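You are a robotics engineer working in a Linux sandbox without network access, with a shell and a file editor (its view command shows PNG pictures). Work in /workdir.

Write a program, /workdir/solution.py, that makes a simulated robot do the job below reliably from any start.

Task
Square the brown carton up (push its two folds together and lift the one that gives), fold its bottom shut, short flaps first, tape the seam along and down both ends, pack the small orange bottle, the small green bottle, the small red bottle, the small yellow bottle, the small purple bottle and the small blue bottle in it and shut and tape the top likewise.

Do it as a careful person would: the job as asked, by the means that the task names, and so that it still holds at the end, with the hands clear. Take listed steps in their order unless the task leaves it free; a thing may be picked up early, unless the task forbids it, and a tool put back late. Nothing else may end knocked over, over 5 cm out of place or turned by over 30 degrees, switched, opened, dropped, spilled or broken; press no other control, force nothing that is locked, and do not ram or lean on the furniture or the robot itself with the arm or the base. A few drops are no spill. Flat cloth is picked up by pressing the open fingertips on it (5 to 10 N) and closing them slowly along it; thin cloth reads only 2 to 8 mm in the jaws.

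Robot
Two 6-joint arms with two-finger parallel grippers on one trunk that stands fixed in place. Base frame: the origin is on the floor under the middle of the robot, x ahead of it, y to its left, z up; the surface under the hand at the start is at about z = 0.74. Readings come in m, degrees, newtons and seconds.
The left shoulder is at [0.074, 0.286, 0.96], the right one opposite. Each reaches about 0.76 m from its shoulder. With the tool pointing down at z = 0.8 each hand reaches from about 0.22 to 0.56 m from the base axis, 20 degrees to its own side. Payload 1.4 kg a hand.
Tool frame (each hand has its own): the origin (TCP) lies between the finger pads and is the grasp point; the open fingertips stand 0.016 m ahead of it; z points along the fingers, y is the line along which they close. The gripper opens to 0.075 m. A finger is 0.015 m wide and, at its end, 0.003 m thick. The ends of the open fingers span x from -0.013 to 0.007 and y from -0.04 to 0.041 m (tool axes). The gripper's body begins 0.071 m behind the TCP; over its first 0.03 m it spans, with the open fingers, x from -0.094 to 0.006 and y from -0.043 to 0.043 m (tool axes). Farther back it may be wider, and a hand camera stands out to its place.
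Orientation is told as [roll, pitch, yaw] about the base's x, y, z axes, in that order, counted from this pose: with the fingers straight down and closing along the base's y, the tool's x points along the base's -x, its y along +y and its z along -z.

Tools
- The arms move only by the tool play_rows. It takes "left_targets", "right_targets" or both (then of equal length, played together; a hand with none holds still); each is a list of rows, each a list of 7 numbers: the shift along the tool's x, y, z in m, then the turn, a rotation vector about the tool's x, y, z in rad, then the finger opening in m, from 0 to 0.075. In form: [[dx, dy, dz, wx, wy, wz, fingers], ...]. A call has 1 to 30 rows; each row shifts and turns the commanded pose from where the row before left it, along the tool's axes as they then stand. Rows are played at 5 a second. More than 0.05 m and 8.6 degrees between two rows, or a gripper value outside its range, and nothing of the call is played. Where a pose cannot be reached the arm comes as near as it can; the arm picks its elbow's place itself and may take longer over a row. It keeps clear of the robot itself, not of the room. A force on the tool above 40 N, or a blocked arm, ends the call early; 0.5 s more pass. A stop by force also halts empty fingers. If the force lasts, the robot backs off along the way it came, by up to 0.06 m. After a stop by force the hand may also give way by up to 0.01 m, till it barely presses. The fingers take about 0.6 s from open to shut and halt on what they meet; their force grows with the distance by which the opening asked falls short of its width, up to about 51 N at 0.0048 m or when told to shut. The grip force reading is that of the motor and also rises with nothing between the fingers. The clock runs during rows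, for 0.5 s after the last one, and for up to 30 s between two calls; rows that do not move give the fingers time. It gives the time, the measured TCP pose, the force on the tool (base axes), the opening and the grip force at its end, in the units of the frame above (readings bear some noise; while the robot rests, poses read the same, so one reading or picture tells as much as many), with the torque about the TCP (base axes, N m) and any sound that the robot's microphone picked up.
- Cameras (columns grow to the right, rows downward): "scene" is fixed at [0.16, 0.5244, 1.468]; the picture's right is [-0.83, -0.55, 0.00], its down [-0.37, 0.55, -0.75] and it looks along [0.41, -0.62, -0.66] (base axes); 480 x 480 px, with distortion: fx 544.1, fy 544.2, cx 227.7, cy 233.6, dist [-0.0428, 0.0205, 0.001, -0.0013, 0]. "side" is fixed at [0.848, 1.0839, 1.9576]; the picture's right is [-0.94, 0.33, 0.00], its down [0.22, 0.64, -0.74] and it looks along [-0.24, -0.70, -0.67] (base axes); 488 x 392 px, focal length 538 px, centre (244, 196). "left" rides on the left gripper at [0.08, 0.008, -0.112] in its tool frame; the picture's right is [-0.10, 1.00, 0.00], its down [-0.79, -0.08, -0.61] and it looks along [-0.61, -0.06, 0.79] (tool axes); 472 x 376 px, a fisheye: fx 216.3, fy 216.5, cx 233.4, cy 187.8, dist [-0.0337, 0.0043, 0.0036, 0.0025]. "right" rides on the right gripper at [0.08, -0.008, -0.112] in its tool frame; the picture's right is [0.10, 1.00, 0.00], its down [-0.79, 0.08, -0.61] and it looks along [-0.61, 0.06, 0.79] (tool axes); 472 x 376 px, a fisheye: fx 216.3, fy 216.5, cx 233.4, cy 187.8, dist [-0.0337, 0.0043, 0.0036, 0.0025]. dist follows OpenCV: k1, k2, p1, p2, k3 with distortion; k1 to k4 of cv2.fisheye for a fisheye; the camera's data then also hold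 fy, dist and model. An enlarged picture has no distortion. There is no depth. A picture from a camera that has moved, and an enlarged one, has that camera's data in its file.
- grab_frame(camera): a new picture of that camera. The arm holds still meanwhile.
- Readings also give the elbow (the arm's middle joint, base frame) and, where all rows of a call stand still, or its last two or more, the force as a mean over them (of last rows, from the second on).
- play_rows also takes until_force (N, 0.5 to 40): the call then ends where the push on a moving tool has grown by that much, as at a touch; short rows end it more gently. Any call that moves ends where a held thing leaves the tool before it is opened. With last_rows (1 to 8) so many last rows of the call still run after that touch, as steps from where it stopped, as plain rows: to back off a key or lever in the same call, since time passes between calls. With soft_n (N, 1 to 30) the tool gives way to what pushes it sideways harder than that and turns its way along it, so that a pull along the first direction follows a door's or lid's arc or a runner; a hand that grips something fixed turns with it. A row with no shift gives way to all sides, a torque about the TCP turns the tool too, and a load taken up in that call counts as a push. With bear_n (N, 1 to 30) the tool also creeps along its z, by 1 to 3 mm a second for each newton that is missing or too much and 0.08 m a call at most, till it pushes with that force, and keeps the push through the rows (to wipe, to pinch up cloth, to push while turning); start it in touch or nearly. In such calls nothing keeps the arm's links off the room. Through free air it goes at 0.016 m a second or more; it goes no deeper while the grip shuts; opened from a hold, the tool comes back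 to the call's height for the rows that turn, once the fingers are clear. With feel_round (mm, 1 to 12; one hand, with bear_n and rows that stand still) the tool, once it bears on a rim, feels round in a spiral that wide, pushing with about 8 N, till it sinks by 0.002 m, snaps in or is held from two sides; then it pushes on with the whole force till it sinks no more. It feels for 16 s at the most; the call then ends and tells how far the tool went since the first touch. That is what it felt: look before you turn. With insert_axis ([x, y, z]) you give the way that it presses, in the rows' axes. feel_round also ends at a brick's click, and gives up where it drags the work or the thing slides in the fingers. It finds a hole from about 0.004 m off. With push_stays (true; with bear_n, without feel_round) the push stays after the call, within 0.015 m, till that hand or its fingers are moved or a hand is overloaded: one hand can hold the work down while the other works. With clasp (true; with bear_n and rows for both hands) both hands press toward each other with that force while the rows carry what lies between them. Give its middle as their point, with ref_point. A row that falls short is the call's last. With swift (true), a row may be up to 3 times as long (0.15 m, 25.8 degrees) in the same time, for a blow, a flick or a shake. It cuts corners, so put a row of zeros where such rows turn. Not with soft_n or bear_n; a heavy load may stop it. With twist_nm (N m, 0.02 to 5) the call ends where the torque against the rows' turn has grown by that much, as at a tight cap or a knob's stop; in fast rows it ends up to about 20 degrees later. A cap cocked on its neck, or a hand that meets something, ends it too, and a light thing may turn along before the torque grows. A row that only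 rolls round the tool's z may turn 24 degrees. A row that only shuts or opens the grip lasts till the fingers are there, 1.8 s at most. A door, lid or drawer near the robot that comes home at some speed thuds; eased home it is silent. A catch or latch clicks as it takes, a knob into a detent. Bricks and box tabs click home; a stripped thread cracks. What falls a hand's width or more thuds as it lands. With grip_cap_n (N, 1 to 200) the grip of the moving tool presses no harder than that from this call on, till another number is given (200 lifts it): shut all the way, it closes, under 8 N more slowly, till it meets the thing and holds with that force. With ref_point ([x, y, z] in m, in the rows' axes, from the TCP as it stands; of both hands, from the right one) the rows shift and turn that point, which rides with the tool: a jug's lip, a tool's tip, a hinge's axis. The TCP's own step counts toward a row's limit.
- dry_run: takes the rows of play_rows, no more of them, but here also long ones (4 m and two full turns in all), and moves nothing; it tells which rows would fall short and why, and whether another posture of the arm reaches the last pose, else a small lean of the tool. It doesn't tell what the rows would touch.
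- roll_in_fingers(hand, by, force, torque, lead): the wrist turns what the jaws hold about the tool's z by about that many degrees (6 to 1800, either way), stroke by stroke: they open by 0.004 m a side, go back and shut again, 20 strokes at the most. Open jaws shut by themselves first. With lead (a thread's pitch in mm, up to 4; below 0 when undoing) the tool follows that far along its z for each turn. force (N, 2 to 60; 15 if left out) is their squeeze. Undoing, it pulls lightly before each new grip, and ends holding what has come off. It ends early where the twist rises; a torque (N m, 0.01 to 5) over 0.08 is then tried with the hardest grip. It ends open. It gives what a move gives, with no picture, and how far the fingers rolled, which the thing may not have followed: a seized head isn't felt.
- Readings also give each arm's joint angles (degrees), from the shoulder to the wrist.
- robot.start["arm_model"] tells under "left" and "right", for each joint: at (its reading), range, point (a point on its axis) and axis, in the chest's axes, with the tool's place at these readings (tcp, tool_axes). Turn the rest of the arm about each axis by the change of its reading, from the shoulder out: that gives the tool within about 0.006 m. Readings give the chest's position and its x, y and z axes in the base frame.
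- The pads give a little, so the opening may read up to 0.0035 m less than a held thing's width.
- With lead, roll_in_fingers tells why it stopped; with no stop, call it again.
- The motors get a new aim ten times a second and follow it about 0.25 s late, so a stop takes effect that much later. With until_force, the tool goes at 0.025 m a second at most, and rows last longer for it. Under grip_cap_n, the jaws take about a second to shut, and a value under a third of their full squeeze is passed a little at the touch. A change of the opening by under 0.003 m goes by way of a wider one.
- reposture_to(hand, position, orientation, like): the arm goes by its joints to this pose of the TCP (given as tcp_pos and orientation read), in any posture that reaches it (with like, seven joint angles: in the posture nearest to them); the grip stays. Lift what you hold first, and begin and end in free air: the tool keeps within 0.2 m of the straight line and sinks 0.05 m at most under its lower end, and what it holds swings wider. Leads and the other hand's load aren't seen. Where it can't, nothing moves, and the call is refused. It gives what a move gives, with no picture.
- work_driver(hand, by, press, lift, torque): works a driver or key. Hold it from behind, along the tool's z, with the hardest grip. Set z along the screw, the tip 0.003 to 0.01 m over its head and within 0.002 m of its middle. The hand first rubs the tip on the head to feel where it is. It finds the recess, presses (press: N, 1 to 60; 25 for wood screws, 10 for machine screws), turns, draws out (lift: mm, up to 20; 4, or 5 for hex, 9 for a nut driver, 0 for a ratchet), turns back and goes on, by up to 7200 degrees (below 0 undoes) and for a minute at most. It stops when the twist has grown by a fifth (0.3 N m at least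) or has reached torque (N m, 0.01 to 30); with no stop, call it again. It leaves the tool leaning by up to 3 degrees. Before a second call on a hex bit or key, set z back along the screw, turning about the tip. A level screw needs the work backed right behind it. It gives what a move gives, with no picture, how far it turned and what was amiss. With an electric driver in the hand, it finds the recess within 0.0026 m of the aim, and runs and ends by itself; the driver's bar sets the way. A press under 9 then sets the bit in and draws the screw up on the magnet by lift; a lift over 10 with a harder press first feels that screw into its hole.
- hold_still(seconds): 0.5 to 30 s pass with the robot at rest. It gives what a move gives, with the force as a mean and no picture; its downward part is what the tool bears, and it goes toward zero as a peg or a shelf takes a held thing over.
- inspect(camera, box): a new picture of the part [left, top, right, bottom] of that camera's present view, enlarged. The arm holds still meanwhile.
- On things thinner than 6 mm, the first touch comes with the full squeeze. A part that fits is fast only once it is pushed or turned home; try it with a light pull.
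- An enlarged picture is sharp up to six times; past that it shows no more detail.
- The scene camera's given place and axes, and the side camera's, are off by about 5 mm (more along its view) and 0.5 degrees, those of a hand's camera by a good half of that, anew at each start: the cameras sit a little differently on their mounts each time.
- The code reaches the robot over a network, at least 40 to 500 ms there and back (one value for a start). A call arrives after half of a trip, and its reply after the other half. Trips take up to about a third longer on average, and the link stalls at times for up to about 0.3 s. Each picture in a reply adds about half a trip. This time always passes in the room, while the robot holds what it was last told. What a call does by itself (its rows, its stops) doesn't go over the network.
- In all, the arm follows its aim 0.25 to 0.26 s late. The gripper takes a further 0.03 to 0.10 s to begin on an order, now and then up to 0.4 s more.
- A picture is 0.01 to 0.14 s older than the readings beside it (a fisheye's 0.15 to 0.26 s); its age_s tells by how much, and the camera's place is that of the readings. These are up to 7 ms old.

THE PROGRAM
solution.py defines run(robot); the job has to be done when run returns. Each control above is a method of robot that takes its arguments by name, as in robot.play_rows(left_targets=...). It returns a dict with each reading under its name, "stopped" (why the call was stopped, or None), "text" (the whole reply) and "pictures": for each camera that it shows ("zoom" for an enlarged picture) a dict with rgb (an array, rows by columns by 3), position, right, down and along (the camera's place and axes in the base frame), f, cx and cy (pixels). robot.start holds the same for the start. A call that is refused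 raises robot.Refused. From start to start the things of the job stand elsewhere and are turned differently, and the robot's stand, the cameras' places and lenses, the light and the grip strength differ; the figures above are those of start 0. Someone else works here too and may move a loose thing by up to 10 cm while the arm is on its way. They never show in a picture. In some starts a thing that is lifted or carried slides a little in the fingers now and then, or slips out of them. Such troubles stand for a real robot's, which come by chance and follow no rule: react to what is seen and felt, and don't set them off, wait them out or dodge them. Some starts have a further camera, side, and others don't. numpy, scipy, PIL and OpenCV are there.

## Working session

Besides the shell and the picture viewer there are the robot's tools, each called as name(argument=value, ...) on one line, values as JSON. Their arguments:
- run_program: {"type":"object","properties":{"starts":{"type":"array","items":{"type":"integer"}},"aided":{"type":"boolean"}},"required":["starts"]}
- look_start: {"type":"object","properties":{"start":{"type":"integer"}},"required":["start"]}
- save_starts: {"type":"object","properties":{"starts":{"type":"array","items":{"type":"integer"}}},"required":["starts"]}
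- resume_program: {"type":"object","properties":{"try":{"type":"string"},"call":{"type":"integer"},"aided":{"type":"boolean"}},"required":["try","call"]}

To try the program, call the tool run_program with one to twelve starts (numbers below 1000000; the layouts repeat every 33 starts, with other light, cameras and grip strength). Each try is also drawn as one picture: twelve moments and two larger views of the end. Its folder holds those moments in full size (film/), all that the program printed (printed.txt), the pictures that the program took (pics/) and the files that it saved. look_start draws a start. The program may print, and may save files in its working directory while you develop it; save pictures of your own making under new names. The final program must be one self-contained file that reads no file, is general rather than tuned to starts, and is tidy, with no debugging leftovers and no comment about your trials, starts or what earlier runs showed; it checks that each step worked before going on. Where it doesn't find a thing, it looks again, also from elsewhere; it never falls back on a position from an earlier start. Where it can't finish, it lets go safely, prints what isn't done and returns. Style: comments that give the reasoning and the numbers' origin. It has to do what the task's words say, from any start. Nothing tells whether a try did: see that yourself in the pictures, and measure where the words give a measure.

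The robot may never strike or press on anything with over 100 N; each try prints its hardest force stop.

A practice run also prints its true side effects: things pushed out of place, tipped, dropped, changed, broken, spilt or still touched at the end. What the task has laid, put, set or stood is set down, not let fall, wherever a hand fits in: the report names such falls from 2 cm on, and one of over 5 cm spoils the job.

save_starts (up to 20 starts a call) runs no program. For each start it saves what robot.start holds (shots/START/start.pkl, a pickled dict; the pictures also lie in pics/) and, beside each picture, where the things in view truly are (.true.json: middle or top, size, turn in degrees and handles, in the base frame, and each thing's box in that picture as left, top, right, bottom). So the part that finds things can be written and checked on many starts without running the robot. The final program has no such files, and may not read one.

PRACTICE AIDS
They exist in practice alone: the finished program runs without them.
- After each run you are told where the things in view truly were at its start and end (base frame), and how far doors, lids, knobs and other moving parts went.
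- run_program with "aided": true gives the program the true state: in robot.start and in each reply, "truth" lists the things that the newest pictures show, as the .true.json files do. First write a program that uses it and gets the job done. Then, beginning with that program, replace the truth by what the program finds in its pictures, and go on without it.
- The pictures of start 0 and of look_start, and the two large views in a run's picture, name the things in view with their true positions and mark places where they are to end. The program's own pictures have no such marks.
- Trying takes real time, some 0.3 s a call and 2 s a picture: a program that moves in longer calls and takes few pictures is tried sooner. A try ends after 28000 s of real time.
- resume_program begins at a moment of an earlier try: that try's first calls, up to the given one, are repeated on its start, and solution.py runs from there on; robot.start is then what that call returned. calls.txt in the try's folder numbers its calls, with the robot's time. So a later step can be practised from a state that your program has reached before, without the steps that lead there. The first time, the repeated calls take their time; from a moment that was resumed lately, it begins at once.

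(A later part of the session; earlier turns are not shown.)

run_program(starts=[2100,2101,2102,2103,2104,2105,2106,2107,2108,2109,2110,2111], aided=false)

```text
start 2100: the program ran to its end; ended at 426 s after 282 calls; force stops 0; side effects: order red on the floor; order red was dropped, not set down; picture: runs/068_start2100/film.png
truly, at the start (base frame, m): brown carton middle [0.488, 0.151, 0.742], turned -53.0 degrees; small orange bottle middle [0.653, -0.285, 0.793], turned -25.0 degrees; brown carton inside top [0.443, 0.117, 0.798], turned -53.0 degrees; small green bottle middle [0.452, -0.165, 0.793], turned 65.0 degrees; small red bottle middle [0.479, -0.082, 0.793], turned -73.0 degrees; small yellow bottle middle [0.616, -0.207, 0.793], turned -141.0 degrees; small purple bottle middle [0.426, -0.284, 0.793], turned -119.0 degrees; small blue bottle middle [0.542, -0.178, 0.793], turned 133.0 degrees; brown carton left bottom flap middle [0.403, 0.119, 0.748], turned to 0.0 degrees (shut 90.0, open 0.0); brown carton front bottom flap middle [0.415, 0.097, 0.742], turned to 0.0 degrees (shut 90.0, open 0.0); brown carton back bottom flap middle [0.481, 0.009, 0.749], turned to 0.0 degrees (shut 90.0, open 0.0); brown carton left wall middle [0.473, 0.171, 0.748], turned to 2.0 degrees (shut 90.0, open 0.0); brown carton back wall middle [0.554, 0.063, 0.749], turned to 178.0 degrees (shut 90.0, open 0.0); brown carton left top flap middle [0.543, 0.223, 0.748], turned to 0.0 degrees (shut 90.0, open 0.0); brown carton front top flap middle [0.561, 0.205, 0.742], turned to 0.0 degrees (shut 90.0, open 0.0); brown carton back top flap middle [0.627, 0.117, 0.749], turned to 0.0 degrees (shut 90.0, open 0.0)
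truly, at the end (base frame, m): brown carton middle [0.488, 0.151, 0.742], turned -53.0 degrees; small orange bottle middle [0.653, -0.285, 0.793], turned -25.0 degrees; brown carton inside top [0.443, 0.117, 0.798], turned -53.0 degrees; small green bottle middle [0.514, -0.249, 0.793], turned 26.0 degrees; small red bottle middle [0.04, -0.51, 0.021], turned 92.0 degrees; small yellow bottle middle [0.616, -0.207, 0.793], turned -141.0 degrees; small purple bottle middle [0.359, -0.2, 0.761], turned 96.0 degrees; small blue bottle middle [0.542, -0.178, 0.793], turned 133.0 degrees
truly, parts that move: brown carton left bottom flap turns from 90 (shut) to 0 (open) degrees: 0 at the start, 0 to 0 on the way, 0 at the end; brown carton front bottom flap turns from 90 (shut) to 0 (open) degrees: 0 at the start, 0 to 0 on the way, 0 at the end; brown carton back bottom flap turns from 90 (shut) to 0 (open) degrees: 0 at the start, 0 to 0 on the way, 0 at the end; brown carton left wall turns from 90 (shut) to 0 (open) degrees: 2 at the start, 2 to 2 on the way, 2 at the end; brown carton back wall turns from 90 (shut) to 0 (open) degrees: 178 at the start, 178 to 178 on the way, 178 at the end; brown carton left top flap turns from 90 (shut) to 0 (open) degrees: 0 at the start, 0 to 0 on the way, 0 at the end; brown carton front top flap turns from 90 (shut) to 0 (open) degrees: 0 at the start, 0 to 0 on the way, 0 at the end; brown carton back top flap turns from 90 (shut) to 0 (open) degrees: 0 at the start, 0 to 0 on the way, 0 at the end
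Trouble: the held thing left the tool.
Trouble: the held thing left the tool.
Trouble: the red bottle is not to be seen.
Trouble: the red bottle is not to be seen.
Trouble: the red bottle is not to be seen.
Trouble: the red bottle is not to be seen.
Trouble: the red bottle is not to be seen.
Not done: square the carton up; shut and tape the bottom; turn the carton over; pack the bottles; shut and tape the top.

start 2101: the program ran to its end; ended at 1348 s after 921 calls; force stops 0; side effects: none; picture: runs/068_start2101/film.png
truly, at the start (base frame, m): brown carton middle [0.332, 0.123, 0.742], turned -118.0 degrees; small orange bottle middle [0.533, -0.07, 0.793], turned -129.0 degrees; brown carton inside top [0.282, 0.15, 0.798], turned -118.0 degrees; small green bottle middle [0.238, -0.151, 0.793], turned 178.0 degrees; small red bottle middle [0.458, -0.169, 0.793], turned 2.0 degrees; small yellow bottle middle [0.347, -0.119, 0.793], turned -121.0 degrees; small purple bottle middle [0.406, -0.326, 0.793], turned -154.0 degrees; small blue bottle middle [0.388, -0.215, 0.793], turned -49.0 degrees; brown carton back wall middle [0.279, 0.027, 0.749], turned to 178.0 degrees (shut 90.0, open 0.0); brown carton back bottom flap middle [0.199, 0.07, 0.749], turned to 0.0 degrees (shut 90.0, open 0.0); brown carton right wall middle [0.267, 0.004, 0.744], turned to 2.0 degrees (shut 90.0, open 0.0); brown carton left wall middle [0.344, 0.145, 0.748], turned to 2.0 degrees (shut 90.0, open 0.0); brown carton back top flap middle [0.359, -0.017, 0.749], turned to 0.0 degrees (shut 90.0, open 0.0); brown carton front bottom flap middle [0.252, 0.167, 0.742], turned to 0.0 degrees (shut 90.0, open 0.0); brown carton left bottom flap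 middle [0.267, 0.187, 0.748], turned to 0.0 degrees (shut 90.0, open 0.0); brown carton front top flap middle [0.412, 0.08, 0.742], turned to 0.0 degrees (shut 90.0, open 0.0)
truly, at the end (base frame, m): brown carton middle [0.401, 0.076, 0.804], turned 22.0 degrees; small orange bottle middle [0.463, 0.076, 0.801], turned -50.0 degrees; brown carton inside top [0.422, 0.023, 0.748], turned 22.0 degrees; small green bottle middle [0.481, 0.036, 0.801], turned -149.0 degrees; small purple bottle middle [0.412, 0.047, 0.797], turned -32.0 degrees; folded blue t-shirt middle [0.345, 0.665, 0.771], turned -179.0 degrees; folded white t-shirt middle [0.351, 0.66, 0.75], turned 179.0 degrees; blue tape gun middle [0.406, 0.379, 0.769], turned 0.0 degrees; brown carton left top flap middle [0.375, 0.006, 0.863], turned to 89.8 degrees (shut 90.0, open 0.0); brown carton left wall middle [0.349, -0.006, 0.804], turned to 86.5 degrees (shut 90.0, open 0.0); brown carton back top flap middle [0.439, -0.001, 0.867], turned to 90.2 degrees (shut 90.0, open 0.0); brown carton back wall middle [0.449, -0.027, 0.804], turned to 93.5 degrees (shut 90.0, open 0.0)
truly, parts that move: brown carton back wall turns from 90 (shut) to 0 (open) degrees: 178 at the start, 45 to 178 on the way, 93.5 at the end; brown carton back bottom flap turns from 90 (shut) to 0 (open) degrees: 0 at the start, -115.7 to 90.4 on the way, 90 at the end; brown carton right wall turns from 90 (shut) to 0 (open) degrees: 2 at the start, 2 to 135 on the way, 86.5 at the end; brown carton left wall turns from 90 (shut) to 0 (open) degrees: 2 at the start, 2 to 135 on the way, 86.5 at the end; brown carton back top flap turns from 90 (shut) to 0 (open) degrees: 0 at the start, -1.8 to 90.4 on the way, 90.2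 at the end; brown carton front bottom flap turns from 90 (shut) to 0 (open) degrees: 0 at the start, -5.2 to 90.4 on the way, 90 at the end; brown carton left bottom flap turns from 90 (shut) to 0 (open) degrees: 0 at the start, 0 to 97.1 on the way, 89.6 at the end; brown carton front top flap turns from 90 (shut) to 0 (open) degrees: 0 at the start, -5.7 to 90.5 on the way, 90.2 at the end
Trouble: the held thing left the tool.
Done: the carton is packed, shut and taped.

start 2102: the program ran to its end; ended at 1220 s after 828 calls; force stops 0; side effects: none; picture: runs/068_start2102/film.png
truly, at the start (base frame, m): brown carton middle [0.424, 0.034, 0.742], turned -53.0 degrees; small orange bottle middle [0.363, -0.188, 0.793], turned 73.0 degrees; brown carton inside top [0.379, -0.001, 0.798], turned -53.0 degrees; small green bottle middle [0.564, -0.294, 0.793], turned -107.0 degrees; small red bottle middle [0.446, -0.299, 0.793], turned 27.0 degrees; small yellow bottle middle [0.616, -0.185, 0.793], turned 51.0 degrees; small purple bottle middle [0.36, -0.305, 0.793], turned -89.0 degrees; small blue bottle middle [0.508, -0.191, 0.793], turned -171.0 degrees; brown carton left bottom flap middle [0.339, 0.001, 0.748], turned to 0.0 degrees (shut 90.0, open 0.0); brown carton front bottom flap middle [0.351, -0.022, 0.742], turned to 0.0 degrees (shut 90.0, open 0.0); brown carton left wall middle [0.408, 0.054, 0.748], turned to 2.0 degrees (shut 90.0, open 0.0); brown carton back bottom flap middle [0.418, -0.109, 0.749], turned to 0.0 degrees (shut 90.0, open 0.0); brown carton left top flap middle [0.478, 0.106, 0.748], turned to 0.0 degrees (shut 90.0, open 0.0); brown carton back wall middle [0.49, -0.054, 0.749], turned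 to 178.0 degrees (shut 90.0, open 0.0); brown carton front top flap middle [0.496, 0.089, 0.742], turned to 0.0 degrees (shut 90.0, open 0.0); brown carton back top flap middle [0.563, 0.001, 0.749], turned to 0.0 degrees (shut 90.0, open 0.0)
truly, at the end (base frame, m): brown carton middle [0.391, 0.083, 0.804], turned 25.0 degrees; small orange bottle middle [0.447, 0.084, 0.801], turned 150.0 degrees; brown carton inside top [0.415, 0.032, 0.748], turned 25.0 degrees; small green bottle middle [0.466, 0.047, 0.801], turned 6.0 degrees; small red bottle middle [0.353, 0.037, 0.801], turned 156.0 degrees; small yellow bottle middle [0.38, -0.009, 0.801], turned 179.0 degrees; small purple bottle middle [0.397, 0.057, 0.797], turned 7.0 degrees; small blue bottle middle [0.424, 0.023, 0.797], turned -70.0 degrees; folded blue t-shirt middle [0.445, 0.615, 0.771], turned -179.0 degrees; folded white t-shirt middle [0.451, 0.61, 0.75], turned 179.0 degrees; brown carton left top flap middle [0.366, 0.008, 0.863], turned to 89.9 degrees (shut 90.0, open 0.0); brown carton left wall middle [0.341, -0.004, 0.804], turned to 90.4 degrees (shut 90.0, open 0.0); brown carton back top flap middle [0.427, 0.005, 0.867], turned to 90.3 degrees (shut 90.0, open 0.0); brown carton back wall middle [0.439, -0.02, 0.804], turned to 89.6 degrees (shut 90.0, open 0.0); blue tape gun middle [0.473, 0.335, 0.769], turned 15.0 degrees
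truly, parts that move: brown carton left bottom flap turns from 90 (shut) to 0 (open) degrees: 0 at the start, -0.3 to 97.7 on the way, 89.6 at the end; brown carton front bottom flap turns from 90 (shut) to 0 (open) degrees: 0 at the start, -3.9 to 90.4 on the way, 90 at the end; brown carton left wall turns from 90 (shut) to 0 (open) degrees: 2 at the start, 2 to 135 on the way, 90.4 at the end; brown carton back bottom flap turns from 90 (shut) to 0 (open) degrees: 0 at the start, -116.5 to 90.4 on the way, 90 at the end; brown carton left top flap turns from 90 (shut) to 0 (open) degrees: 0 at the start, -0.1 to 98.4 on the way, 89.9 at the end; brown carton back wall turns from 90 (shut) to 0 (open) degrees: 178 at the start, 45 to 178 on the way, 89.6 at the end; brown carton front top flap turns from 90 (shut) to 0 (open) degrees: 0 at the start, -3.2 to 90.4 on the way, 90.3 at the end; brown carton back top flap turns from 90 (shut) to 0 (open) degrees: 0 at the start, -2 to 90.4 on the way, 90.3 at the end
Done: the carton is packed, shut and taped.

start 2103: the program ran to its end; ended at 1460 s after 822 calls; force stops 0; side effects: none; picture: runs/068_start2103/film.png
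truly, at the start (base frame, m): brown carton middle [0.372, 0.133, 0.742], turned -76.0 degrees; small orange bottle middle [0.397, -0.342, 0.793], turned 125.0 degrees; brown carton inside top [0.317, 0.12, 0.798], turned -76.0 degrees; small green bottle middle [0.342, -0.231, 0.793], turned -8.0 degrees; small red bottle middle [0.579, -0.115, 0.793], turned -15.0 degrees; small yellow bottle middle [0.574, -0.226, 0.793], turned -88.0 degrees; small purple bottle middle [0.305, -0.138, 0.793], turned 142.0 degrees; small blue bottle middle [0.447, -0.175, 0.793], turned 157.0 degrees; brown carton back bottom flap middle [0.309, 0.005, 0.749], turned to 0.0 degrees (shut 90.0, open 0.0); brown carton front bottom flap middle [0.284, 0.112, 0.742], turned to 0.0 degrees (shut 90.0, open 0.0); brown carton left bottom flap middle [0.282, 0.137, 0.748], turned to 0.0 degrees (shut 90.0, open 0.0); brown carton back wall middle [0.398, 0.026, 0.749], turned to 178.0 degrees (shut 90.0, open 0.0); brown carton left wall middle [0.366, 0.158, 0.748], turned to 2.0 degrees (shut 90.0, open 0.0); brown carton back top flap middle [0.486, 0.048, 0.749], turned to 0.0 degrees (shut 90.0, open 0.0); brown carton left top flap middle [0.451, 0.178, 0.748], turned to 0.0 degrees (shut 90.0, open 0.0); brown carton front top flap middle [0.46, 0.155, 0.742], turned to 0.0 degrees (shut 90.0, open 0.0)
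truly, at the end (base frame, m): brown carton middle [0.391, 0.073, 0.804], turned 24.0 degrees; small orange bottle middle [0.453, 0.074, 0.801], turned -118.0 degrees; brown carton inside top [0.414, 0.021, 0.748], turned 24.0 degrees; small green bottle middle [0.465, 0.033, 0.801], turned 95.0 degrees; small red bottle middle [0.353, 0.025, 0.801], turned 81.0 degrees; small yellow bottle middle [0.376, -0.017, 0.801], turned 11.0 degrees; small purple bottle middle [0.4, 0.043, 0.797], turned -157.0 degrees; small blue bottle middle [0.422, 0.007, 0.797], turned -108.0 degrees; folded blue t-shirt middle [0.395, 0.615, 0.771], turned -179.0 degrees; folded white t-shirt middle [0.401, 0.61, 0.75], turned 179.0 degrees; brown carton left top flap middle [0.365, 0.0, 0.863], turned to 89.9 degrees (shut 90.0, open 0.0); brown carton left wall middle [0.34, -0.012, 0.804], turned to 88.9 degrees (shut 90.0, open 0.0); brown carton back top flap middle [0.427, -0.004, 0.867], turned to 90.3 degrees (shut 90.0, open 0.0); brown carton back wall middle [0.438, -0.03, 0.804], turned to 91.1 degrees (shut 90.0, open 0.0); blue tape gun middle [0.443, 0.325, 0.769], turned 0.0 degrees
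truly, parts that move: brown carton back bottom flap turns from 90 (shut) to 0 (open) degrees: 0 at the start, -116.7 to 90.4 on the way, 90 at the end; brown carton front bottom flap turns from 90 (shut) to 0 (open) degrees: 0 at the start, -4.1 to 90.4 on the way, 90 at the end; brown carton left bottom flap turns from 90 (shut) to 0 (open) degrees: 0 at the start, 0 to 96.2 on the way, 89.6 at the end; brown carton back wall turns from 90 (shut) to 0 (open) degrees: 178 at the start, 45.1 to 178 on the way, 91.1 at the end; brown carton left wall turns from 90 (shut) to 0 (open) degrees: 2 at the start, 2 to 134.9 on the way, 88.9 at the end; brown carton back top flap turns from 90 (shut) to 0 (open) degrees: 0 at the start, -1.3 to 90.4 on the way, 90.3 at the end; brown carton left top flap turns from 90 (shut) to 0 (open) degrees: 0 at the start, -0.3 to 98.9 on the way, 89.9 at the end; brown carton front top flap turns from 90 (shut) to 0 (open) degrees: 0 at the start, -3.5 to 90.4 on the way, 90.3 at the end
Done: the carton is packed, shut and taped.

start 2104: the program ran to its end; ended at 1655 s after 941 calls; force stops 1, the hardest at 40 N; side effects: none; picture: runs/068_start2104/film.png
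truly, at the start (base frame, m): brown carton middle [0.483, 0.126, 0.742], turned -89.0 degrees; small orange bottle middle [0.469, -0.107, 0.793], turned -135.0 degrees; brown carton inside top [0.426, 0.125, 0.798], turned -89.0 degrees; small green bottle middle [0.634, -0.321, 0.793], turned 89.0 degrees; small red bottle middle [0.723, -0.037, 0.793], turned -106.0 degrees; small yellow bottle middle [0.461, -0.271, 0.793], turned 67.0 degrees; small purple bottle middle [0.641, -0.149, 0.793], turned 122.0 degrees; small blue bottle middle [0.589, -0.253, 0.793], turned 19.0 degrees; brown carton left bottom flap middle [0.396, 0.15, 0.748], turned to 0.0 degrees (shut 90.0, open 0.0); brown carton front bottom flap middle [0.392, 0.125, 0.742], turned to 0.0 degrees (shut 90.0, open 0.0); brown carton back bottom flap middle [0.393, 0.015, 0.749], turned to 0.0 degrees (shut 90.0, open 0.0); brown carton left wall middle [0.483, 0.151, 0.748], turned to 2.0 degrees (shut 90.0, open 0.0); brown carton back wall middle [0.484, 0.016, 0.749], turned to 178.0 degrees (shut 90.0, open 0.0); brown carton left top flap middle [0.569, 0.152, 0.748], turned to 0.0 degrees (shut 90.0, open 0.0); brown carton front top flap middle [0.574, 0.127, 0.742], turned to 0.0 degrees (shut 90.0, open 0.0); brown carton back top flap middle [0.575, 0.017, 0.749], turned to 0.0 degrees (shut 90.0, open 0.0)
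truly, at the end (base frame, m): brown carton middle [0.445, 0.037, 0.804], turned 23.0 degrees; small orange bottle middle [0.501, 0.035, 0.801], turned -57.0 degrees; brown carton inside top [0.466, -0.016, 0.748], turned 23.0 degrees; small green bottle middle [0.517, -0.004, 0.801], turned -154.0 degrees; small red bottle middle [0.408, -0.007, 0.801], turned -104.0 degrees; small yellow bottle middle [0.425, -0.062, 0.801], turned 82.0 degrees; small purple bottle middle [0.448, 0.012, 0.797], turned -157.0 degrees; small blue bottle middle [0.476, -0.036, 0.797], turned 127.0 degrees; brown carton left top flap middle [0.416, -0.037, 0.863], turned to 89.9 degrees (shut 90.0, open 0.0); brown carton left wall middle [0.39, -0.047, 0.804], turned to 90.7 degrees (shut 90.0, open 0.0); brown carton back top flap middle [0.476, -0.043, 0.867], turned to 90.3 degrees (shut 90.0, open 0.0); brown carton back wall middle [0.487, -0.069, 0.804], turned to 89.3 degrees (shut 90.0, open 0.0); folded blue t-shirt middle [0.545, 0.615, 0.771], turned -179.0 degrees; brown carton left bottom flap middle [0.416, -0.037, 0.745], turned to 89.6 degrees (shut 90.0, open 0.0); brown carton front top flap middle [0.455, 0.011, 0.867], turned to 90.3 degrees (shut 90.0, open 0.0)
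truly, parts that move: brown carton left bottom flap turns from 90 (shut) to 0 (open) degrees: 0 at the start, 0 to 99.2 on the way, 89.6 at the end; brown carton front bottom flap turns from 90 (shut) to 0 (open) degrees: 0 at the start, -2.6 to 90.4 on the way, 90 at the end; brown carton back bottom flap turns from 90 (shut) to 0 (open) degrees: 0 at the start, -109.3 to 90.4 on the way, 90 at the end; brown carton left wall turns from 90 (shut) to 0 (open) degrees: 2 at the start, 2 to 135 on the way, 90.7 at the end; brown carton back wall turns from 90 (shut) to 0 (open) degrees: 178 at the start, 45 to 178 on the way, 89.3 at the end; brown carton left top flap turns from 90 (shut) to 0 (open) degrees: 0 at the start, 0 to 98.8 on the way, 89.9 at the end; brown carton front top flap turns from 90 (shut) to 0 (open) degrees: 0 at the start, -3.5 to 90.4 on the way, 90.3 at the end; brown carton back top flap turns from 90 (shut) to 0 (open) degrees: 0 at the start, -1 to 90.4 on the way, 90.3 at the end
Trouble: the held thing left the tool.
Trouble: the held thing left the tool.
Trouble: the force on the tool passed its limit at 40 N (the readings are from after the stop).
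Done: the carton is packed, shut and taped.

start 2105: the program ran to its end; ended at 1649 s after 934 calls; force stops 0; side effects: none; picture: runs/068_start2105/film.png
truly, at the start (base frame, m): brown carton middle [0.453, 0.131, 0.742], turned -90.0 degrees; small orange bottle middle [0.37, -0.137, 0.793], turned -54.0 degrees; brown carton inside top [0.397, 0.131, 0.798], turned -90.0 degrees; small green bottle middle [0.567, -0.192, 0.793], turned -57.0 degrees; small red bottle middle [0.482, -0.103, 0.793], turned -4.0 degrees; small yellow bottle middle [0.449, -0.196, 0.793], turned 25.0 degrees; small purple bottle middle [0.359, -0.297, 0.793], turned -174.0 degrees; small blue bottle middle [0.421, -0.268, 0.793], turned 178.0 degrees; brown carton back bottom flap middle [0.363, 0.021, 0.749], turned to 0.0 degrees (shut 90.0, open 0.0); brown carton front bottom flap middle [0.363, 0.131, 0.742], turned to 0.0 degrees (shut 90.0, open 0.0); brown carton left bottom flap middle [0.366, 0.156, 0.748], turned to 0.0 degrees (shut 90.0, open 0.0); brown carton back wall middle [0.454, 0.021, 0.749], turned to 178.0 degrees (shut 90.0, open 0.0); brown carton left wall middle [0.453, 0.156, 0.748], turned to 2.0 degrees (shut 90.0, open 0.0); brown carton back top flap middle [0.545, 0.022, 0.749], turned to 0.0 degrees (shut 90.0, open 0.0); brown carton left top flap middle [0.54, 0.157, 0.748], turned to 0.0 degrees (shut 90.0, open 0.0); brown carton front top flap middle [0.544, 0.131, 0.742], turned to 0.0 degrees (shut 90.0, open 0.0)
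truly, at the end (base frame, m): brown carton middle [0.407, 0.075, 0.804], turned 20.0 degrees; small orange bottle middle [0.467, 0.069, 0.801], turned 25.0 degrees; brown carton inside top [0.426, 0.021, 0.748], turned 20.0 degrees; small green bottle middle [0.486, 0.02, 0.801], turned 55.0 degrees; small red bottle middle [0.373, 0.03, 0.801], turned 14.0 degrees; small yellow bottle middle [0.389, -0.025, 0.801], turned 72.0 degrees; small purple bottle middle [0.414, 0.046, 0.797], turned -90.0 degrees; small blue bottle middle [0.437, 0.005, 0.797], turned -82.0 degrees; folded blue t-shirt middle [0.445, 0.615, 0.771], turned -179.0 degrees; folded white t-shirt middle [0.451, 0.61, 0.75], turned 179.0 degrees; brown carton left top flap middle [0.377, 0.004, 0.863], turned to 89.9 degrees (shut 90.0, open 0.0); brown carton back top flap middle [0.439, -0.004, 0.867], turned to 90.3 degrees (shut 90.0, open 0.0); brown carton left wall middle [0.351, -0.006, 0.804], turned to 87.9 degrees (shut 90.0, open 0.0); brown carton back wall middle [0.449, -0.031, 0.804], turned to 92.1 degrees (shut 90.0, open 0.0)
truly, parts that move: brown carton back bottom flap turns from 90 (shut) to 0 (open) degrees: 0 at the start, -118.9 to 90.4 on the way, 90 at the end; brown carton front bottom flap turns from 90 (shut) to 0 (open) degrees: 0 at the start, -4.6 to 90.4 on the way, 90 at the end; brown carton left bottom flap turns from 90 (shut) to 0 (open) degrees: 0 at the start, 0 to 99.5 on the way, 89.6 at the end; brown carton back wall turns from 90 (shut) to 0 (open) degrees: 178 at the start, 45 to 178 on the way, 92.1 at the end; brown carton left wall turns from 90 (shut) to 0 (open) degrees: 2 at the start, 2 to 135 on the way, 87.9 at the end; brown carton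 back top flap turns from 90 (shut) to 0 (open) degrees: 0 at the start, -1.6 to 90.4 on the way, 90.3 at the end; brown carton left top flap turns from 90 (shut) to 0 (open) degrees: 0 at the start, -0.3 to 97.3 on the way, 89.9 at the end; brown carton front top flap turns from 90 (shut) to 0 (open) degrees: 0 at the start, -2.3 to 90.4 on the way, 90.3 at the end
Trouble: the held thing left the tool.
Trouble: the held thing left the tool.
Done: the carton is packed, shut and taped.

start 2106: the program ran to its end; ended at 1479 s after 799 calls; force stops 0; side effects: none; picture: runs/068_start2106/film.png
truly, at the start (base frame, m): brown carton middle [0.424, 0.072, 0.742], turned -60.0 degrees; small orange bottle middle [0.311, -0.305, 0.793], turned -48.0 degrees; brown carton inside top [0.375, 0.044, 0.798], turned -60.0 degrees; small green bottle middle [0.476, -0.148, 0.793], turned -81.0 degrees; small red bottle middle [0.432, -0.244, 0.793], turned 23.0 degrees; small yellow bottle middle [0.342, -0.138, 0.793], turned -94.0 degrees; small purple bottle middle [0.547, -0.125, 0.793], turned -35.0 degrees; small blue bottle middle [0.254, -0.173, 0.793], turned -20.0 degrees; brown carton left bottom flap middle [0.336, 0.051, 0.748], turned to 0.0 degrees (shut 90.0, open 0.0); brown carton front bottom flap middle [0.345, 0.027, 0.742], turned to 0.0 degrees (shut 90.0, open 0.0); brown carton left wall middle [0.412, 0.094, 0.748], turned to 2.0 degrees (shut 90.0, open 0.0); brown carton back bottom flap middle [0.4, -0.068, 0.749], turned to 0.0 degrees (shut 90.0, open 0.0); brown carton back wall middle [0.479, -0.023, 0.749], turned to 178.0 degrees (shut 90.0, open 0.0); brown carton left top flap middle [0.488, 0.137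, 0.748], turned to 0.0 degrees (shut 90.0, open 0.0); brown carton front top flap middle [0.503, 0.117, 0.742], turned to 0.0 degrees (shut 90.0, open 0.0); brown carton back top flap middle [0.558, 0.021, 0.749], turned to 0.0 degrees (shut 90.0, open 0.0)
truly, at the end (base frame, m): brown carton middle [0.391, 0.081, 0.804], turned 23.0 degrees; small orange bottle middle [0.454, 0.075, 0.801], turned 35.0 degrees; brown carton inside top [0.414, 0.029, 0.748], turned 23.0 degrees; small green bottle middle [0.456, 0.03, 0.801], turned -34.0 degrees; small red bottle middle [0.352, 0.037, 0.801], turned 131.0 degrees; small yellow bottle middle [0.37, -0.013, 0.801], turned -17.0 degrees; small purple bottle middle [0.398, 0.06, 0.797], turned 59.0 degrees; small blue bottle middle [0.414, 0.019, 0.797], turned 40.0 degrees; folded blue t-shirt middle [0.395, 0.665, 0.771], turned -179.0 degrees; folded white t-shirt middle [0.401, 0.66, 0.75], turned 179.0 degrees; brown carton left top flap middle [0.364, 0.007, 0.863], turned to 89.9 degrees (shut 90.0, open 0.0); brown carton left wall middle [0.338, -0.003, 0.804], turned to 90.8 degrees (shut 90.0, open 0.0); brown carton back top flap middle [0.423, 0.002, 0.867], turned to 90.3 degrees (shut 90.0, open 0.0); brown carton back wall middle [0.435, -0.024, 0.804], turned to 89.2 degrees (shut 90.0, open 0.0)
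truly, parts that move: brown carton left bottom flap turns from 90 (shut) to 0 (open) degrees: 0 at the start, 0 to 98.1 on the way, 89.6 at the end; brown carton front bottom flap turns from 90 (shut) to 0 (open) degrees: 0 at the start, -2.5 to 90.4 on the way, 90 at the end; brown carton left wall turns from 90 (shut) to 0 (open) degrees: 2 at the start, 2 to 135 on the way, 90.8 at the end; brown carton back bottom flap turns from 90 (shut) to 0 (open) degrees: 0 at the start, -119.2 to 90.4 on the way, 90 at the end; brown carton back wall turns from 90 (shut) to 0 (open) degrees: 178 at the start, 45 to 178 on the way, 89.2 at the end; brown carton left top flap turns from 90 (shut) to 0 (open) degrees: 0 at the start, -0.1 to 98.4 on the way, 89.9 at the end; brown carton front top flap turns from 90 (shut) to 0 (open) degrees: 0 at the start, -7.9 to 90.4 on the way, 90.3 at the end; brown carton back top flap turns from 90 (shut) to 0 (open) degrees: 0 at the start, -0.6 to 90.4 on the way, 90.3 at the end
Done: the carton is packed, shut and taped.

start 2107: the program ran to its end; ended at 1970 s after 999 calls; force stops 0; side effects: none; picture: runs/068_start2107/film.png
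truly, at the start (base frame, m): brown carton middle [0.488, 0.019, 0.742], turned -84.0 degrees; small orange bottle middle [0.544, -0.207, 0.793], turned 27.0 degrees; brown carton inside top [0.431, 0.013, 0.798], turned -84.0 degrees; small green bottle middle [0.431, -0.323, 0.793], turned -149.0 degrees; small red bottle middle [0.681, -0.133, 0.793], turned 50.0 degrees; small yellow bottle middle [0.652, -0.261, 0.793], turned -170.0 degrees; small purple bottle middle [0.513, -0.343, 0.793], turned 136.0 degrees; small blue bottle middle [0.365, -0.227, 0.793], turned -38.0 degrees; brown carton left bottom flap middle [0.399, 0.035, 0.748], turned to 0.0 degrees (shut 90.0, open 0.0); brown carton front bottom flap middle [0.397, 0.009, 0.742], turned to 0.0 degrees (shut 90.0, open 0.0); brown carton back bottom flap middle [0.409, -0.1, 0.749], turned to 0.0 degrees (shut 90.0, open 0.0); brown carton left wall middle [0.485, 0.044, 0.748], turned to 2.0 degrees (shut 90.0, open 0.0); brown carton back wall middle [0.499, -0.091, 0.749], turned to 178.0 degrees (shut 90.0, open 0.0); brown carton left top flap middle [0.572, 0.052, 0.748], turned to 0.0 degrees (shut 90.0, open 0.0); brown carton front top flap middle [0.578, 0.028, 0.742], turned to 0.0 degrees (shut 90.0, open 0.0); brown carton back top flap middle [0.589, -0.082, 0.749], turned to 0.0 degrees (shut 90.0, open 0.0)
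truly, at the end (base frame, m): brown carton middle [0.381, 0.084, 0.804], turned 22.0 degrees; small orange bottle middle [0.442, 0.084, 0.801], turned 130.0 degrees; brown carton inside top [0.403, 0.032, 0.748], turned 22.0 degrees; small green bottle middle [0.459, 0.045, 0.801], turned -31.0 degrees; small red bottle middle [0.344, 0.036, 0.801], turned 156.0 degrees; small yellow bottle middle [0.378, -0.013, 0.801], turned -155.0 degrees; small purple bottle middle [0.391, 0.054, 0.797], turned -103.0 degrees; small blue bottle middle [0.416, 0.008, 0.797], turned 61.0 degrees; folded blue t-shirt middle [0.445, 0.566, 0.771], turned -179.0 degrees; folded white t-shirt middle [0.452, 0.56, 0.75], turned 179.0 degrees; brown carton left top flap middle [0.355, 0.014, 0.863], turned to 89.8 degrees (shut 90.0, open 0.0); brown carton back top flap middle [0.42, 0.008, 0.867], turned to 90.3 degrees (shut 90.0, open 0.0); brown carton left wall middle [0.33, 0.002, 0.804], turned to 86.5 degrees (shut 90.0, open 0.0); brown carton back wall middle [0.43, -0.018, 0.804], turned to 93.5 degrees (shut 90.0, open 0.0)
truly, parts that move: brown carton left bottom flap turns from 90 (shut) to 0 (open) degrees: 0 at the start, 0 to 97.5 on the way, 89.6 at the end; brown carton front bottom flap turns from 90 (shut) to 0 (open) degrees: 0 at the start, -3.6 to 90.4 on the way, 90 at the end; brown carton back bottom flap turns from 90 (shut) to 0 (open) degrees: 0 at the start, -115.9 to 90.4 on the way, 90 at the end; brown carton left wall turns from 90 (shut) to 0 (open) degrees: 2 at the start, 2 to 135 on the way, 86.5 at the end; brown carton back wall turns from 90 (shut) to 0 (open) degrees: 178 at the start, 45 to 178 on the way, 93.5 at the end; brown carton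 left top flap turns from 90 (shut) to 0 (open) degrees: 0 at the start, -0.5 to 98 on the way, 89.8 at the end; brown carton front top flap turns from 90 (shut) to 0 (open) degrees: 0 at the start, -1.4 to 90.5 on the way, 90.3 at the end; brown carton back top flap turns from 90 (shut) to 0 (open) degrees: 0 at the start, -1.5 to 90.5 on the way, 90.3 at the end
Trouble: the strip of tape is broken or too short.
Done: the carton is packed, shut and taped.

start 2108: the program ran to its end; ended at 1253 s after 837 calls; force stops 0; side effects: none; picture: runs/068_start2108/film.png
truly, at the start (base frame, m): brown carton middle [0.514, 0.057, 0.742], turned -109.0 degrees; small orange bottle middle [0.589, -0.198, 0.793], turned 102.0 degrees; brown carton inside top [0.461, 0.075, 0.798], turned -109.0 degrees; small green bottle middle [0.354, -0.183, 0.793], turned -33.0 degrees; small red bottle middle [0.368, -0.269, 0.793], turned 98.0 degrees; small yellow bottle middle [0.653, -0.045, 0.793], turned 144.0 degrees; small purple bottle middle [0.441, -0.162, 0.793], turned -23.0 degrees; small blue bottle middle [0.509, -0.344, 0.793], turned -28.0 degrees; brown carton back bottom flap middle [0.392, -0.017, 0.749], turned to 0.0 degrees (shut 90.0, open 0.0); folded blue t-shirt middle [0.445, 0.615, 0.771], turned -179.0 degrees; brown carton back wall middle [0.478, -0.047, 0.749], turned to 178.0 degrees (shut 90.0, open 0.0); folded white t-shirt middle [0.451, 0.61, 0.75], turned 179.0 degrees; blue tape gun middle [0.515, 0.308, 0.769], turned 10.0 degrees; brown carton back top flap middle [0.563, -0.077, 0.749], turned to 0.0 degrees (shut 90.0, open 0.0); brown carton front bottom flap middle [0.429, 0.087, 0.742], turned to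 0.0 degrees (shut 90.0, open 0.0); brown carton left bottom flap middle [0.441, 0.109, 0.748], turned to 0.0 degrees (shut 90.0, open 0.0)
truly, at the end (base frame, m): brown carton middle [0.389, 0.07, 0.804], turned 24.0 degrees; small orange bottle middle [0.451, 0.073, 0.801], turned -158.0 degrees; brown carton inside top [0.412, 0.018, 0.748], turned 24.0 degrees; small green bottle middle [0.464, 0.033, 0.801], turned 57.0 degrees; small red bottle middle [0.351, 0.016, 0.801], turned -143.0 degrees; small yellow bottle middle [0.373, -0.027, 0.801], turned -136.0 degrees; small purple bottle middle [0.397, 0.042, 0.797], turned 72.0 degrees; small blue bottle middle [0.427, -0.007, 0.797], turned 99.0 degrees; folded blue t-shirt middle [0.445, 0.615, 0.771], turned -179.0 degrees; folded white t-shirt middle [0.451, 0.61, 0.75], turned 179.0 degrees; brown carton left top flap middle [0.365, -0.003, 0.863], turned to 89.9 degrees (shut 90.0, open 0.0); brown carton left wall middle [0.339, -0.015, 0.804], turned to 88.3 degrees (shut 90.0, open 0.0); brown carton back top flap middle [0.427, -0.007, 0.867], turned to 90.3 degrees (shut 90.0, open 0.0); brown carton back wall middle [0.439, -0.032, 0.804], turned to 91.7 degrees (shut 90.0, open 0.0)
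truly, parts that move: brown carton back bottom flap turns from 90 (shut) to 0 (open) degrees: 0 at the start, -120.6 to 90.4 on the way, 90 at the end; brown carton back wall turns from 90 (shut) to 0 (open) degrees: 178 at the start, 45 to 178 on the way, 91.7 at the end; brown carton back top flap turns from 90 (shut) to 0 (open) degrees: 0 at the start, -1 to 90.4 on the way, 90.3 at the end; brown carton front bottom flap turns from 90 (shut) to 0 (open) degrees: 0 at the start, -2.5 to 90.4 on the way, 90 at the end; brown carton left bottom flap turns from 90 (shut) to 0 (open) degrees: 0 at the start, 0 to 100.2 on the way, 89.6 at the end; brown carton left wall turns from 90 (shut) to 0 (open) degrees: 2 at the start, 2 to 135 on the way, 88.3 at the end; brown carton front top flap turns from 90 (shut) to 0 (open) degrees: 0 at the start, -2.8 to 90.4 on the way, 90.3 at the end; brown carton left top flap turns from 90 (shut) to 0 (open) degrees: 0 at the start, -2.2 to 96.1 on the way, 89.9 at the end
Done: the carton is packed, shut and taped.

start 2109: the program ran to its end; ended at 1397 s after 954 calls; force stops 0; side effects: none; picture: runs/068_start2109/film.png
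truly, at the start (base frame, m): brown carton middle [0.514, 0.131, 0.742], turned 89.0 degrees; small orange bottle middle [0.475, -0.085, 0.793], turned 43.0 degrees; brown carton inside top [0.57, 0.13, 0.798], turned 89.0 degrees; small green bottle middle [0.44, -0.193, 0.793], turned 82.0 degrees; small red bottle middle [0.6, -0.124, 0.793], turned -90.0 degrees; small yellow bottle middle [0.591, -0.062, 0.793], turned -99.0 degrees; small purple bottle middle [0.688, -0.195, 0.793], turned 95.0 degrees; small blue bottle middle [0.585, -0.254, 0.793], turned 97.0 degrees; brown carton left top flap middle [0.426, 0.108, 0.748], turned to 0.0 degrees (shut 90.0, open 0.0); brown carton front top flap middle [0.423, 0.133, 0.742], turned to 0.0 degrees (shut 90.0, open 0.0); brown carton back top flap middle [0.425, 0.243, 0.749], turned to 0.0 degrees (shut 90.0, open 0.0); brown carton right top flap middle [0.429, 0.268, 0.744], turned to -0.0 degrees (shut 90.0, open 0.0); brown carton left wall middle [0.513, 0.106, 0.748], turned to 2.0 degrees (shut 90.0, open 0.0); brown carton back wall middle [0.516, 0.241, 0.749], turned to 178.0 degrees (shut 90.0, open 0.0); brown carton right wall middle [0.516, 0.267, 0.744], turned to 2.0 degrees (shut 90.0, open 0.0); brown carton left bottom flap middle [0.6, 0.105, 0.748], turned to 0.0 degrees (shut 90.0, open 0.0)
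truly, at the end (base frame, m): brown carton middle [0.41, 0.061, 0.804], turned 22.0 degrees; small orange bottle middle [0.468, 0.056, 0.801], turned 120.0 degrees; brown carton inside top [0.431, 0.008, 0.748], turned 22.0 degrees; small green bottle middle [0.496, 0.009, 0.801], turned 177.0 degrees; small red bottle middle [0.373, 0.016, 0.801], turned -124.0 degrees; small yellow bottle middle [0.398, -0.035, 0.801], turned -103.0 degrees; small purple bottle middle [0.415, 0.035, 0.797], turned -143.0 degrees; small blue bottle middle [0.44, -0.013, 0.797], turned -159.0 degrees; brown carton left top flap middle [0.382, -0.01, 0.863], turned to 89.8 degrees (shut 90.0, open 0.0); brown carton left wall middle [0.357, -0.022, 0.804], turned to 87.7 degrees (shut 90.0, open 0.0); brown carton back top flap middle [0.445, -0.017, 0.867], turned to 90.3 degrees (shut 90.0, open 0.0); brown carton back wall middle [0.456, -0.043, 0.804], turned to 92.3 degrees (shut 90.0, open 0.0)
truly, parts that move: brown carton left top flap turns from 90 (shut) to 0 (open) degrees: 0 at the start, 0 to 98.5 on the way, 89.8 at the end; brown carton front top flap turns from 90 (shut) to 0 (open) degrees: 0 at the start, -4.4 to 90.4 on the way, 90.2 at the end; brown carton back top flap turns from 90 (shut) to 0 (open) degrees: 0 at the start, -1 to 90.4 on the way, 90.3 at the end; brown carton right top flap turns from 90 (shut) to 0 (open) degrees: -0 at the start, -0.1 to 99 on the way, 89.8 at the end; brown carton left wall turns from 90 (shut) to 0 (open) degrees: 2 at the start, 2 to 135 on the way, 87.7 at the end; brown carton back wall turns from 90 (shut) to 0 (open) degrees: 178 at the start, 45 to 178 on the way, 92.3 at the end; brown carton right wall turns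 from 90 (shut) to 0 (open) degrees: 2 at the start, 2 to 135 on the way, 87.7 at the end; brown carton left bottom flap turns from 90 (shut) to 0 (open) degrees: 0 at the start, -0.2 to 98.9 on the way, 89.6 at the end
Trouble: the held thing left the tool.
Done: the carton is packed, shut and taped.

start 2110: the program ran to its end; ended at 1300 s after 888 calls; force stops 0; side effects: none; picture: runs/068_start2110/film.png
truly, at the start (base frame, m): small orange bottle middle [0.513, -0.129, 0.793], turned 109.0 degrees; brown carton inside top [0.464, 0.193, 0.798], turned -175.0 degrees; small green bottle middle [0.517, -0.228, 0.793], turned 103.0 degrees; small red bottle middle [0.418, -0.207, 0.793], turned 66.0 degrees; small yellow bottle middle [0.653, -0.195, 0.793], turned -7.0 degrees; small purple bottle middle [0.562, -0.03, 0.793], turned -148.0 degrees; small blue bottle middle [0.682, -0.12, 0.793], turned 142.0 degrees; brown carton back wall middle [0.36, 0.127, 0.749], turned to 178.0 degrees (shut 90.0, open 0.0); brown carton back top flap middle [0.368, 0.036, 0.749], turned to 0.0 degrees (shut 90.0, open 0.0); brown carton back bottom flap middle [0.351, 0.217, 0.749], turned to 0.0 degrees (shut 90.0, open 0.0); brown carton front top flap middle [0.477, 0.046, 0.742], turned to 0.0 degrees (shut 90.0, open 0.0); brown carton left wall middle [0.494, 0.139, 0.748], turned to 2.0 degrees (shut 90.0, open 0.0); brown carton left top flap middle [0.502, 0.052, 0.748], turned to 0.0 degrees (shut 90.0, open 0.0); brown carton front bottom flap middle [0.461, 0.227, 0.742], turned to 0.0 degrees (shut 90.0, open 0.0); brown carton left bottom flap middle [0.486, 0.225, 0.748], turned to 0.0 degrees (shut 90.0, open 0.0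)
truly, at the end (base frame, m): brown carton middle [0.424, 0.066, 0.804], turned 23.0 degrees; small orange bottle middle [0.468, 0.059, 0.801], turned -172.0 degrees; brown carton inside top [0.446, 0.013, 0.748], turned 23.0 degrees; small green bottle middle [0.498, 0.029, 0.801], turned -151.0 degrees; small yellow bottle middle [0.406, -0.026, 0.801], turned 117.0 degrees; small purple bottle middle [0.429, 0.043, 0.798], turned -64.0 degrees; small blue bottle middle [0.455, -0.01, 0.797], turned -91.0 degrees; brown carton left top flap middle [0.396, -0.009, 0.863], turned to 89.8 degrees (shut 90.0, open 0.0); brown carton left wall middle [0.369, -0.019, 0.804], turned to 91.5 degrees (shut 90.0, open 0.0); brown carton back top flap middle [0.454, -0.014, 0.867], turned to 90.2 degrees (shut 90.0, open 0.0); folded blue t-shirt middle [0.495, 0.715, 0.771], turned -179.0 degrees; brown carton back wall middle [0.465, -0.04, 0.804], turned to 88.5 degrees (shut 90.0, open 0.0); folded white t-shirt middle [0.501, 0.71, 0.75], turned 179.0 degrees
truly, parts that move: brown carton back wall turns from 90 (shut) to 0 (open) degrees: 178 at the start, 45 to 178 on the way, 88.5 at the end; brown carton back top flap turns from 90 (shut) to 0 (open) degrees: 0 at the start, -3 to 90.4 on the way, 90.2 at the end; brown carton back bottom flap turns from 90 (shut) to 0 (open) degrees: 0 at the start, -118.9 to 90.4 on the way, 90 at the end; brown carton front top flap turns from 90 (shut) to 0 (open) degrees: 0 at the start, -5.7 to 90.4 on the way, 90.2 at the end; brown carton left wall turns from 90 (shut) to 0 (open) degrees: 2 at the start, 2 to 135 on the way, 91.5 at the end; brown carton left top flap turns from 90 (shut) to 0 (open) degrees: 0 at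 the start, -2.3 to 98.7 on the way, 89.8 at the end; brown carton front bottom flap turns from 90 (shut) to 0 (open) degrees: 0 at the start, -2.4 to 90.4 on the way, 90 at the end; brown carton left bottom flap turns from 90 (shut) to 0 (open) degrees: 0 at the start, -0.1 to 95.1 on the way, 89.6 at the end
Done: the carton is packed, shut and taped.

start 2111: the program ran to its end; ended at 1519 s after 852 calls; force stops 0; side effects: none; picture: runs/068_start2111/film.png
truly, at the start (base frame, m): brown carton middle [0.353, 0.202, 0.742], turned -70.0 degrees; small orange bottle middle [0.533, -0.104, 0.793], turned -1.0 degrees; brown carton inside top [0.3, 0.183, 0.798], turned -70.0 degrees; small green bottle middle [0.455, -0.211, 0.793], turned -54.0 degrees; small red bottle middle [0.573, 0.055, 0.793], turned -20.0 degrees; small yellow bottle middle [0.394, -0.128, 0.793], turned 12.0 degrees; small purple bottle middle [0.475, -0.303, 0.793], turned -6.0 degrees; small blue bottle middle [0.304, -0.122, 0.793], turned -25.0 degrees; brown carton back bottom flap middle [0.305, 0.068, 0.749], turned to 0.0 degrees (shut 90.0, open 0.0); brown carton front bottom flap middle [0.268, 0.171, 0.742], turned to 0.0 degrees (shut 90.0, open 0.0); brown carton left bottom flap middle [0.263, 0.196, 0.748], turned to 0.0 degrees (shut 90.0, open 0.0); brown carton back wall middle [0.39, 0.098, 0.749], turned to 178.0 degrees (shut 90.0, open 0.0); brown carton left wall middle [0.345, 0.225, 0.748], turned to 2.0 degrees (shut 90.0, open 0.0); brown carton back top flap middle [0.476, 0.129, 0.749], turned to 0.0 degrees (shut 90.0, open 0.0); brown carton left top flap middle [0.427, 0.254, 0.748], turned to 0.0 degrees (shut 90.0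, open 0.0); brown carton front top flap middle [0.439, 0.232, 0.742], turned to 0.0 degrees (shut 90.0, open 0.0)
truly, at the end (base frame, m): brown carton middle [0.393, 0.078, 0.804], turned 26.0 degrees; small orange bottle middle [0.454, 0.082, 0.801], turned 86.0 degrees; brown carton inside top [0.418, 0.027, 0.748], turned 26.0 degrees; small green bottle middle [0.47, 0.042, 0.801], turned 47.0 degrees; small red bottle middle [0.357, 0.033, 0.801], turned 70.0 degrees; small yellow bottle middle [0.384, -0.019, 0.801], turned 15.0 degrees; small purple bottle middle [0.4, 0.052, 0.797], turned 112.0 degrees; small blue bottle middle [0.432, 0.01, 0.797], turned 8.0 degrees; folded blue t-shirt middle [0.395, 0.665, 0.771], turned -179.0 degrees; folded white t-shirt middle [0.401, 0.66, 0.75], turned 179.0 degrees; brown carton left top flap middle [0.37, 0.004, 0.863], turned to 89.9 degrees (shut 90.0, open 0.0); brown carton left wall middle [0.345, -0.009, 0.804], turned to 89.3 degrees (shut 90.0, open 0.0); blue tape gun middle [0.453, 0.392, 0.769], turned 9.0 degrees; brown carton back top flap middle [0.432, 0.001, 0.867], turned to 90.4 degrees (shut 90.0, open 0.0); brown carton back wall middle [0.444, -0.024, 0.804], turned to 90.7 degrees (shut 90.0, open 0.0)
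truly, parts that move: brown carton back bottom flap turns from 90 (shut) to 0 (open) degrees: 0 at the start, -120.8 to 90.4 on the way, 90 at the end; brown carton front bottom flap turns from 90 (shut) to 0 (open) degrees: 0 at the start, -3.7 to 90.4 on the way, 90 at the end; brown carton left bottom flap turns from 90 (shut) to 0 (open) degrees: 0 at the start, -0.7 to 98 on the way, 89.6 at the end; brown carton back wall turns from 90 (shut) to 0 (open) degrees: 178 at the start, 45 to 178 on the way, 90.7 at the end; brown carton left wall turns from 90 (shut) to 0 (open) degrees: 2 at the start, 2 to 135 on the way, 89.3 at the end; brown carton back top flap turns from 90 (shut) to 0 (open) degrees: 0 at the start, -0.8 to 90.4 on the way, 90.4 at the end; brown carton left top flap turns from 90 (shut) to 0 (open) degrees: 0 at the start, 0 to 99 on the way, 89.9 at the end; brown carton front top flap turns from 90 (shut) to 0 (open) degrees: 0 at the start, -2.8 to 90.4 on the way, 90.3 at the end
Done: the carton is packed, shut and taped.
```

```bash
cd /workdir; ls runs/068_start2101 runs/068_start2101/film; ls runs/068_start2101/pics | grep png | tail -22 | tr '\n' ' '; echo; tail -5 runs/068_start2101/calls.txt | cut -c1-200; cat tools/ends tools/mo | head -40; grep -n -i "left the tool\|stopped" runs/068_start2100/calls.txt runs/068_start2104/calls.txt | cut -c1-250
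```

```text
runs/068_start2101:
calls.txt
film
film.png
pics
printed.txt
solution.py

runs/068_start2101/film:
00_0s.png
01_72s.png
02_215s.png
03_464s.png
04_629s.png
05_722s.png
06_810s.png
07_880s.png
08_965s.png
09_1038s.png
10_1184s.png
11_1348s.png
827_left.png 830_left.png 833_left.png 836_left.png 839_left.png 848_right.png 855_right.png 858_right.png 864_right.png 867_left.png 873_left.png 875_scene.png 876_right.png 881_left.png 938_left.png 942_scene.png 943_right.png 944_scene.png 947_left.png 948_right.png 950_left.png 962_left.png 
917 1335.4 s play_rows
918 1338.2 s play_rows
919 1338.3 s grab_frame
920 1343.1 s play_rows
921 1347.8 s play_rows
#!/usr/bin/env python3
# ends run:start:index ... : rectified end walls from is_taped's pictures
import sys,re
exec(open('/workdir/tools/redo.py').read())
ims=[]
for a in sys.argv[1:]:
    run,st,k=map(int,a.split(':')); txt=open('/workdir/runs/%03d_start%d/out.txt'%(run,st)).read()
    n=int(re.findall(r'look#(\d+) lr q[^\n]*\n +taped',txt)[k]); restore(run,st,n+1); row=[]
    for m in (n-1,n):
        restore(run,st,n+1); A.last=[k for k in L if k['n']<=n and 'left_tcp_pos' in k['reply']][-1]['reply']; h=pics(m)[0]; cam=S.view(h)
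        P=grid(-SIDE[h]*(LONG+CARD),np.linspace(-.065,.065,195),np.linspace(.01,-.135,218)).reshape(195,218,3).transpose(1,0,2)
        im=sample(cam['rgb'],project(cam,apply(S.rim,P)))[:,:,::-1].copy(); im=cv2.convertScaleAbs(im,alpha=1.7); cv2.putText(im,a+h[0],(2,12),0,.4,(0,255,255)); row.append(im)
    ims.append(np.vstack(row))
cv2.imwrite('/workdir/v/a.png',np.hstack(ims))
#!/usr/bin/env python3
# mo file... : montage into v/a.png
import sys
from PIL import Image
fs=sys.argv[1:]; c=3 if len(fs)!=4 else 2; w=520 if c==3 else 640
ims=[Image.open(f).convert('RGB') for f in fs]; ims=[i.resize((w,int(w*i.height/i.width))) for i in ims]; h=max(i.height for i in ims)
M=Image.new('RGB',(w*min(c,len(fs)),h*((len(fs)+c-1)//c)))
for i,im in enumerate(ims): M.paste(im,(w*(i%c),h*(i//c)))
M.save('/workdir/v/a.png')
```

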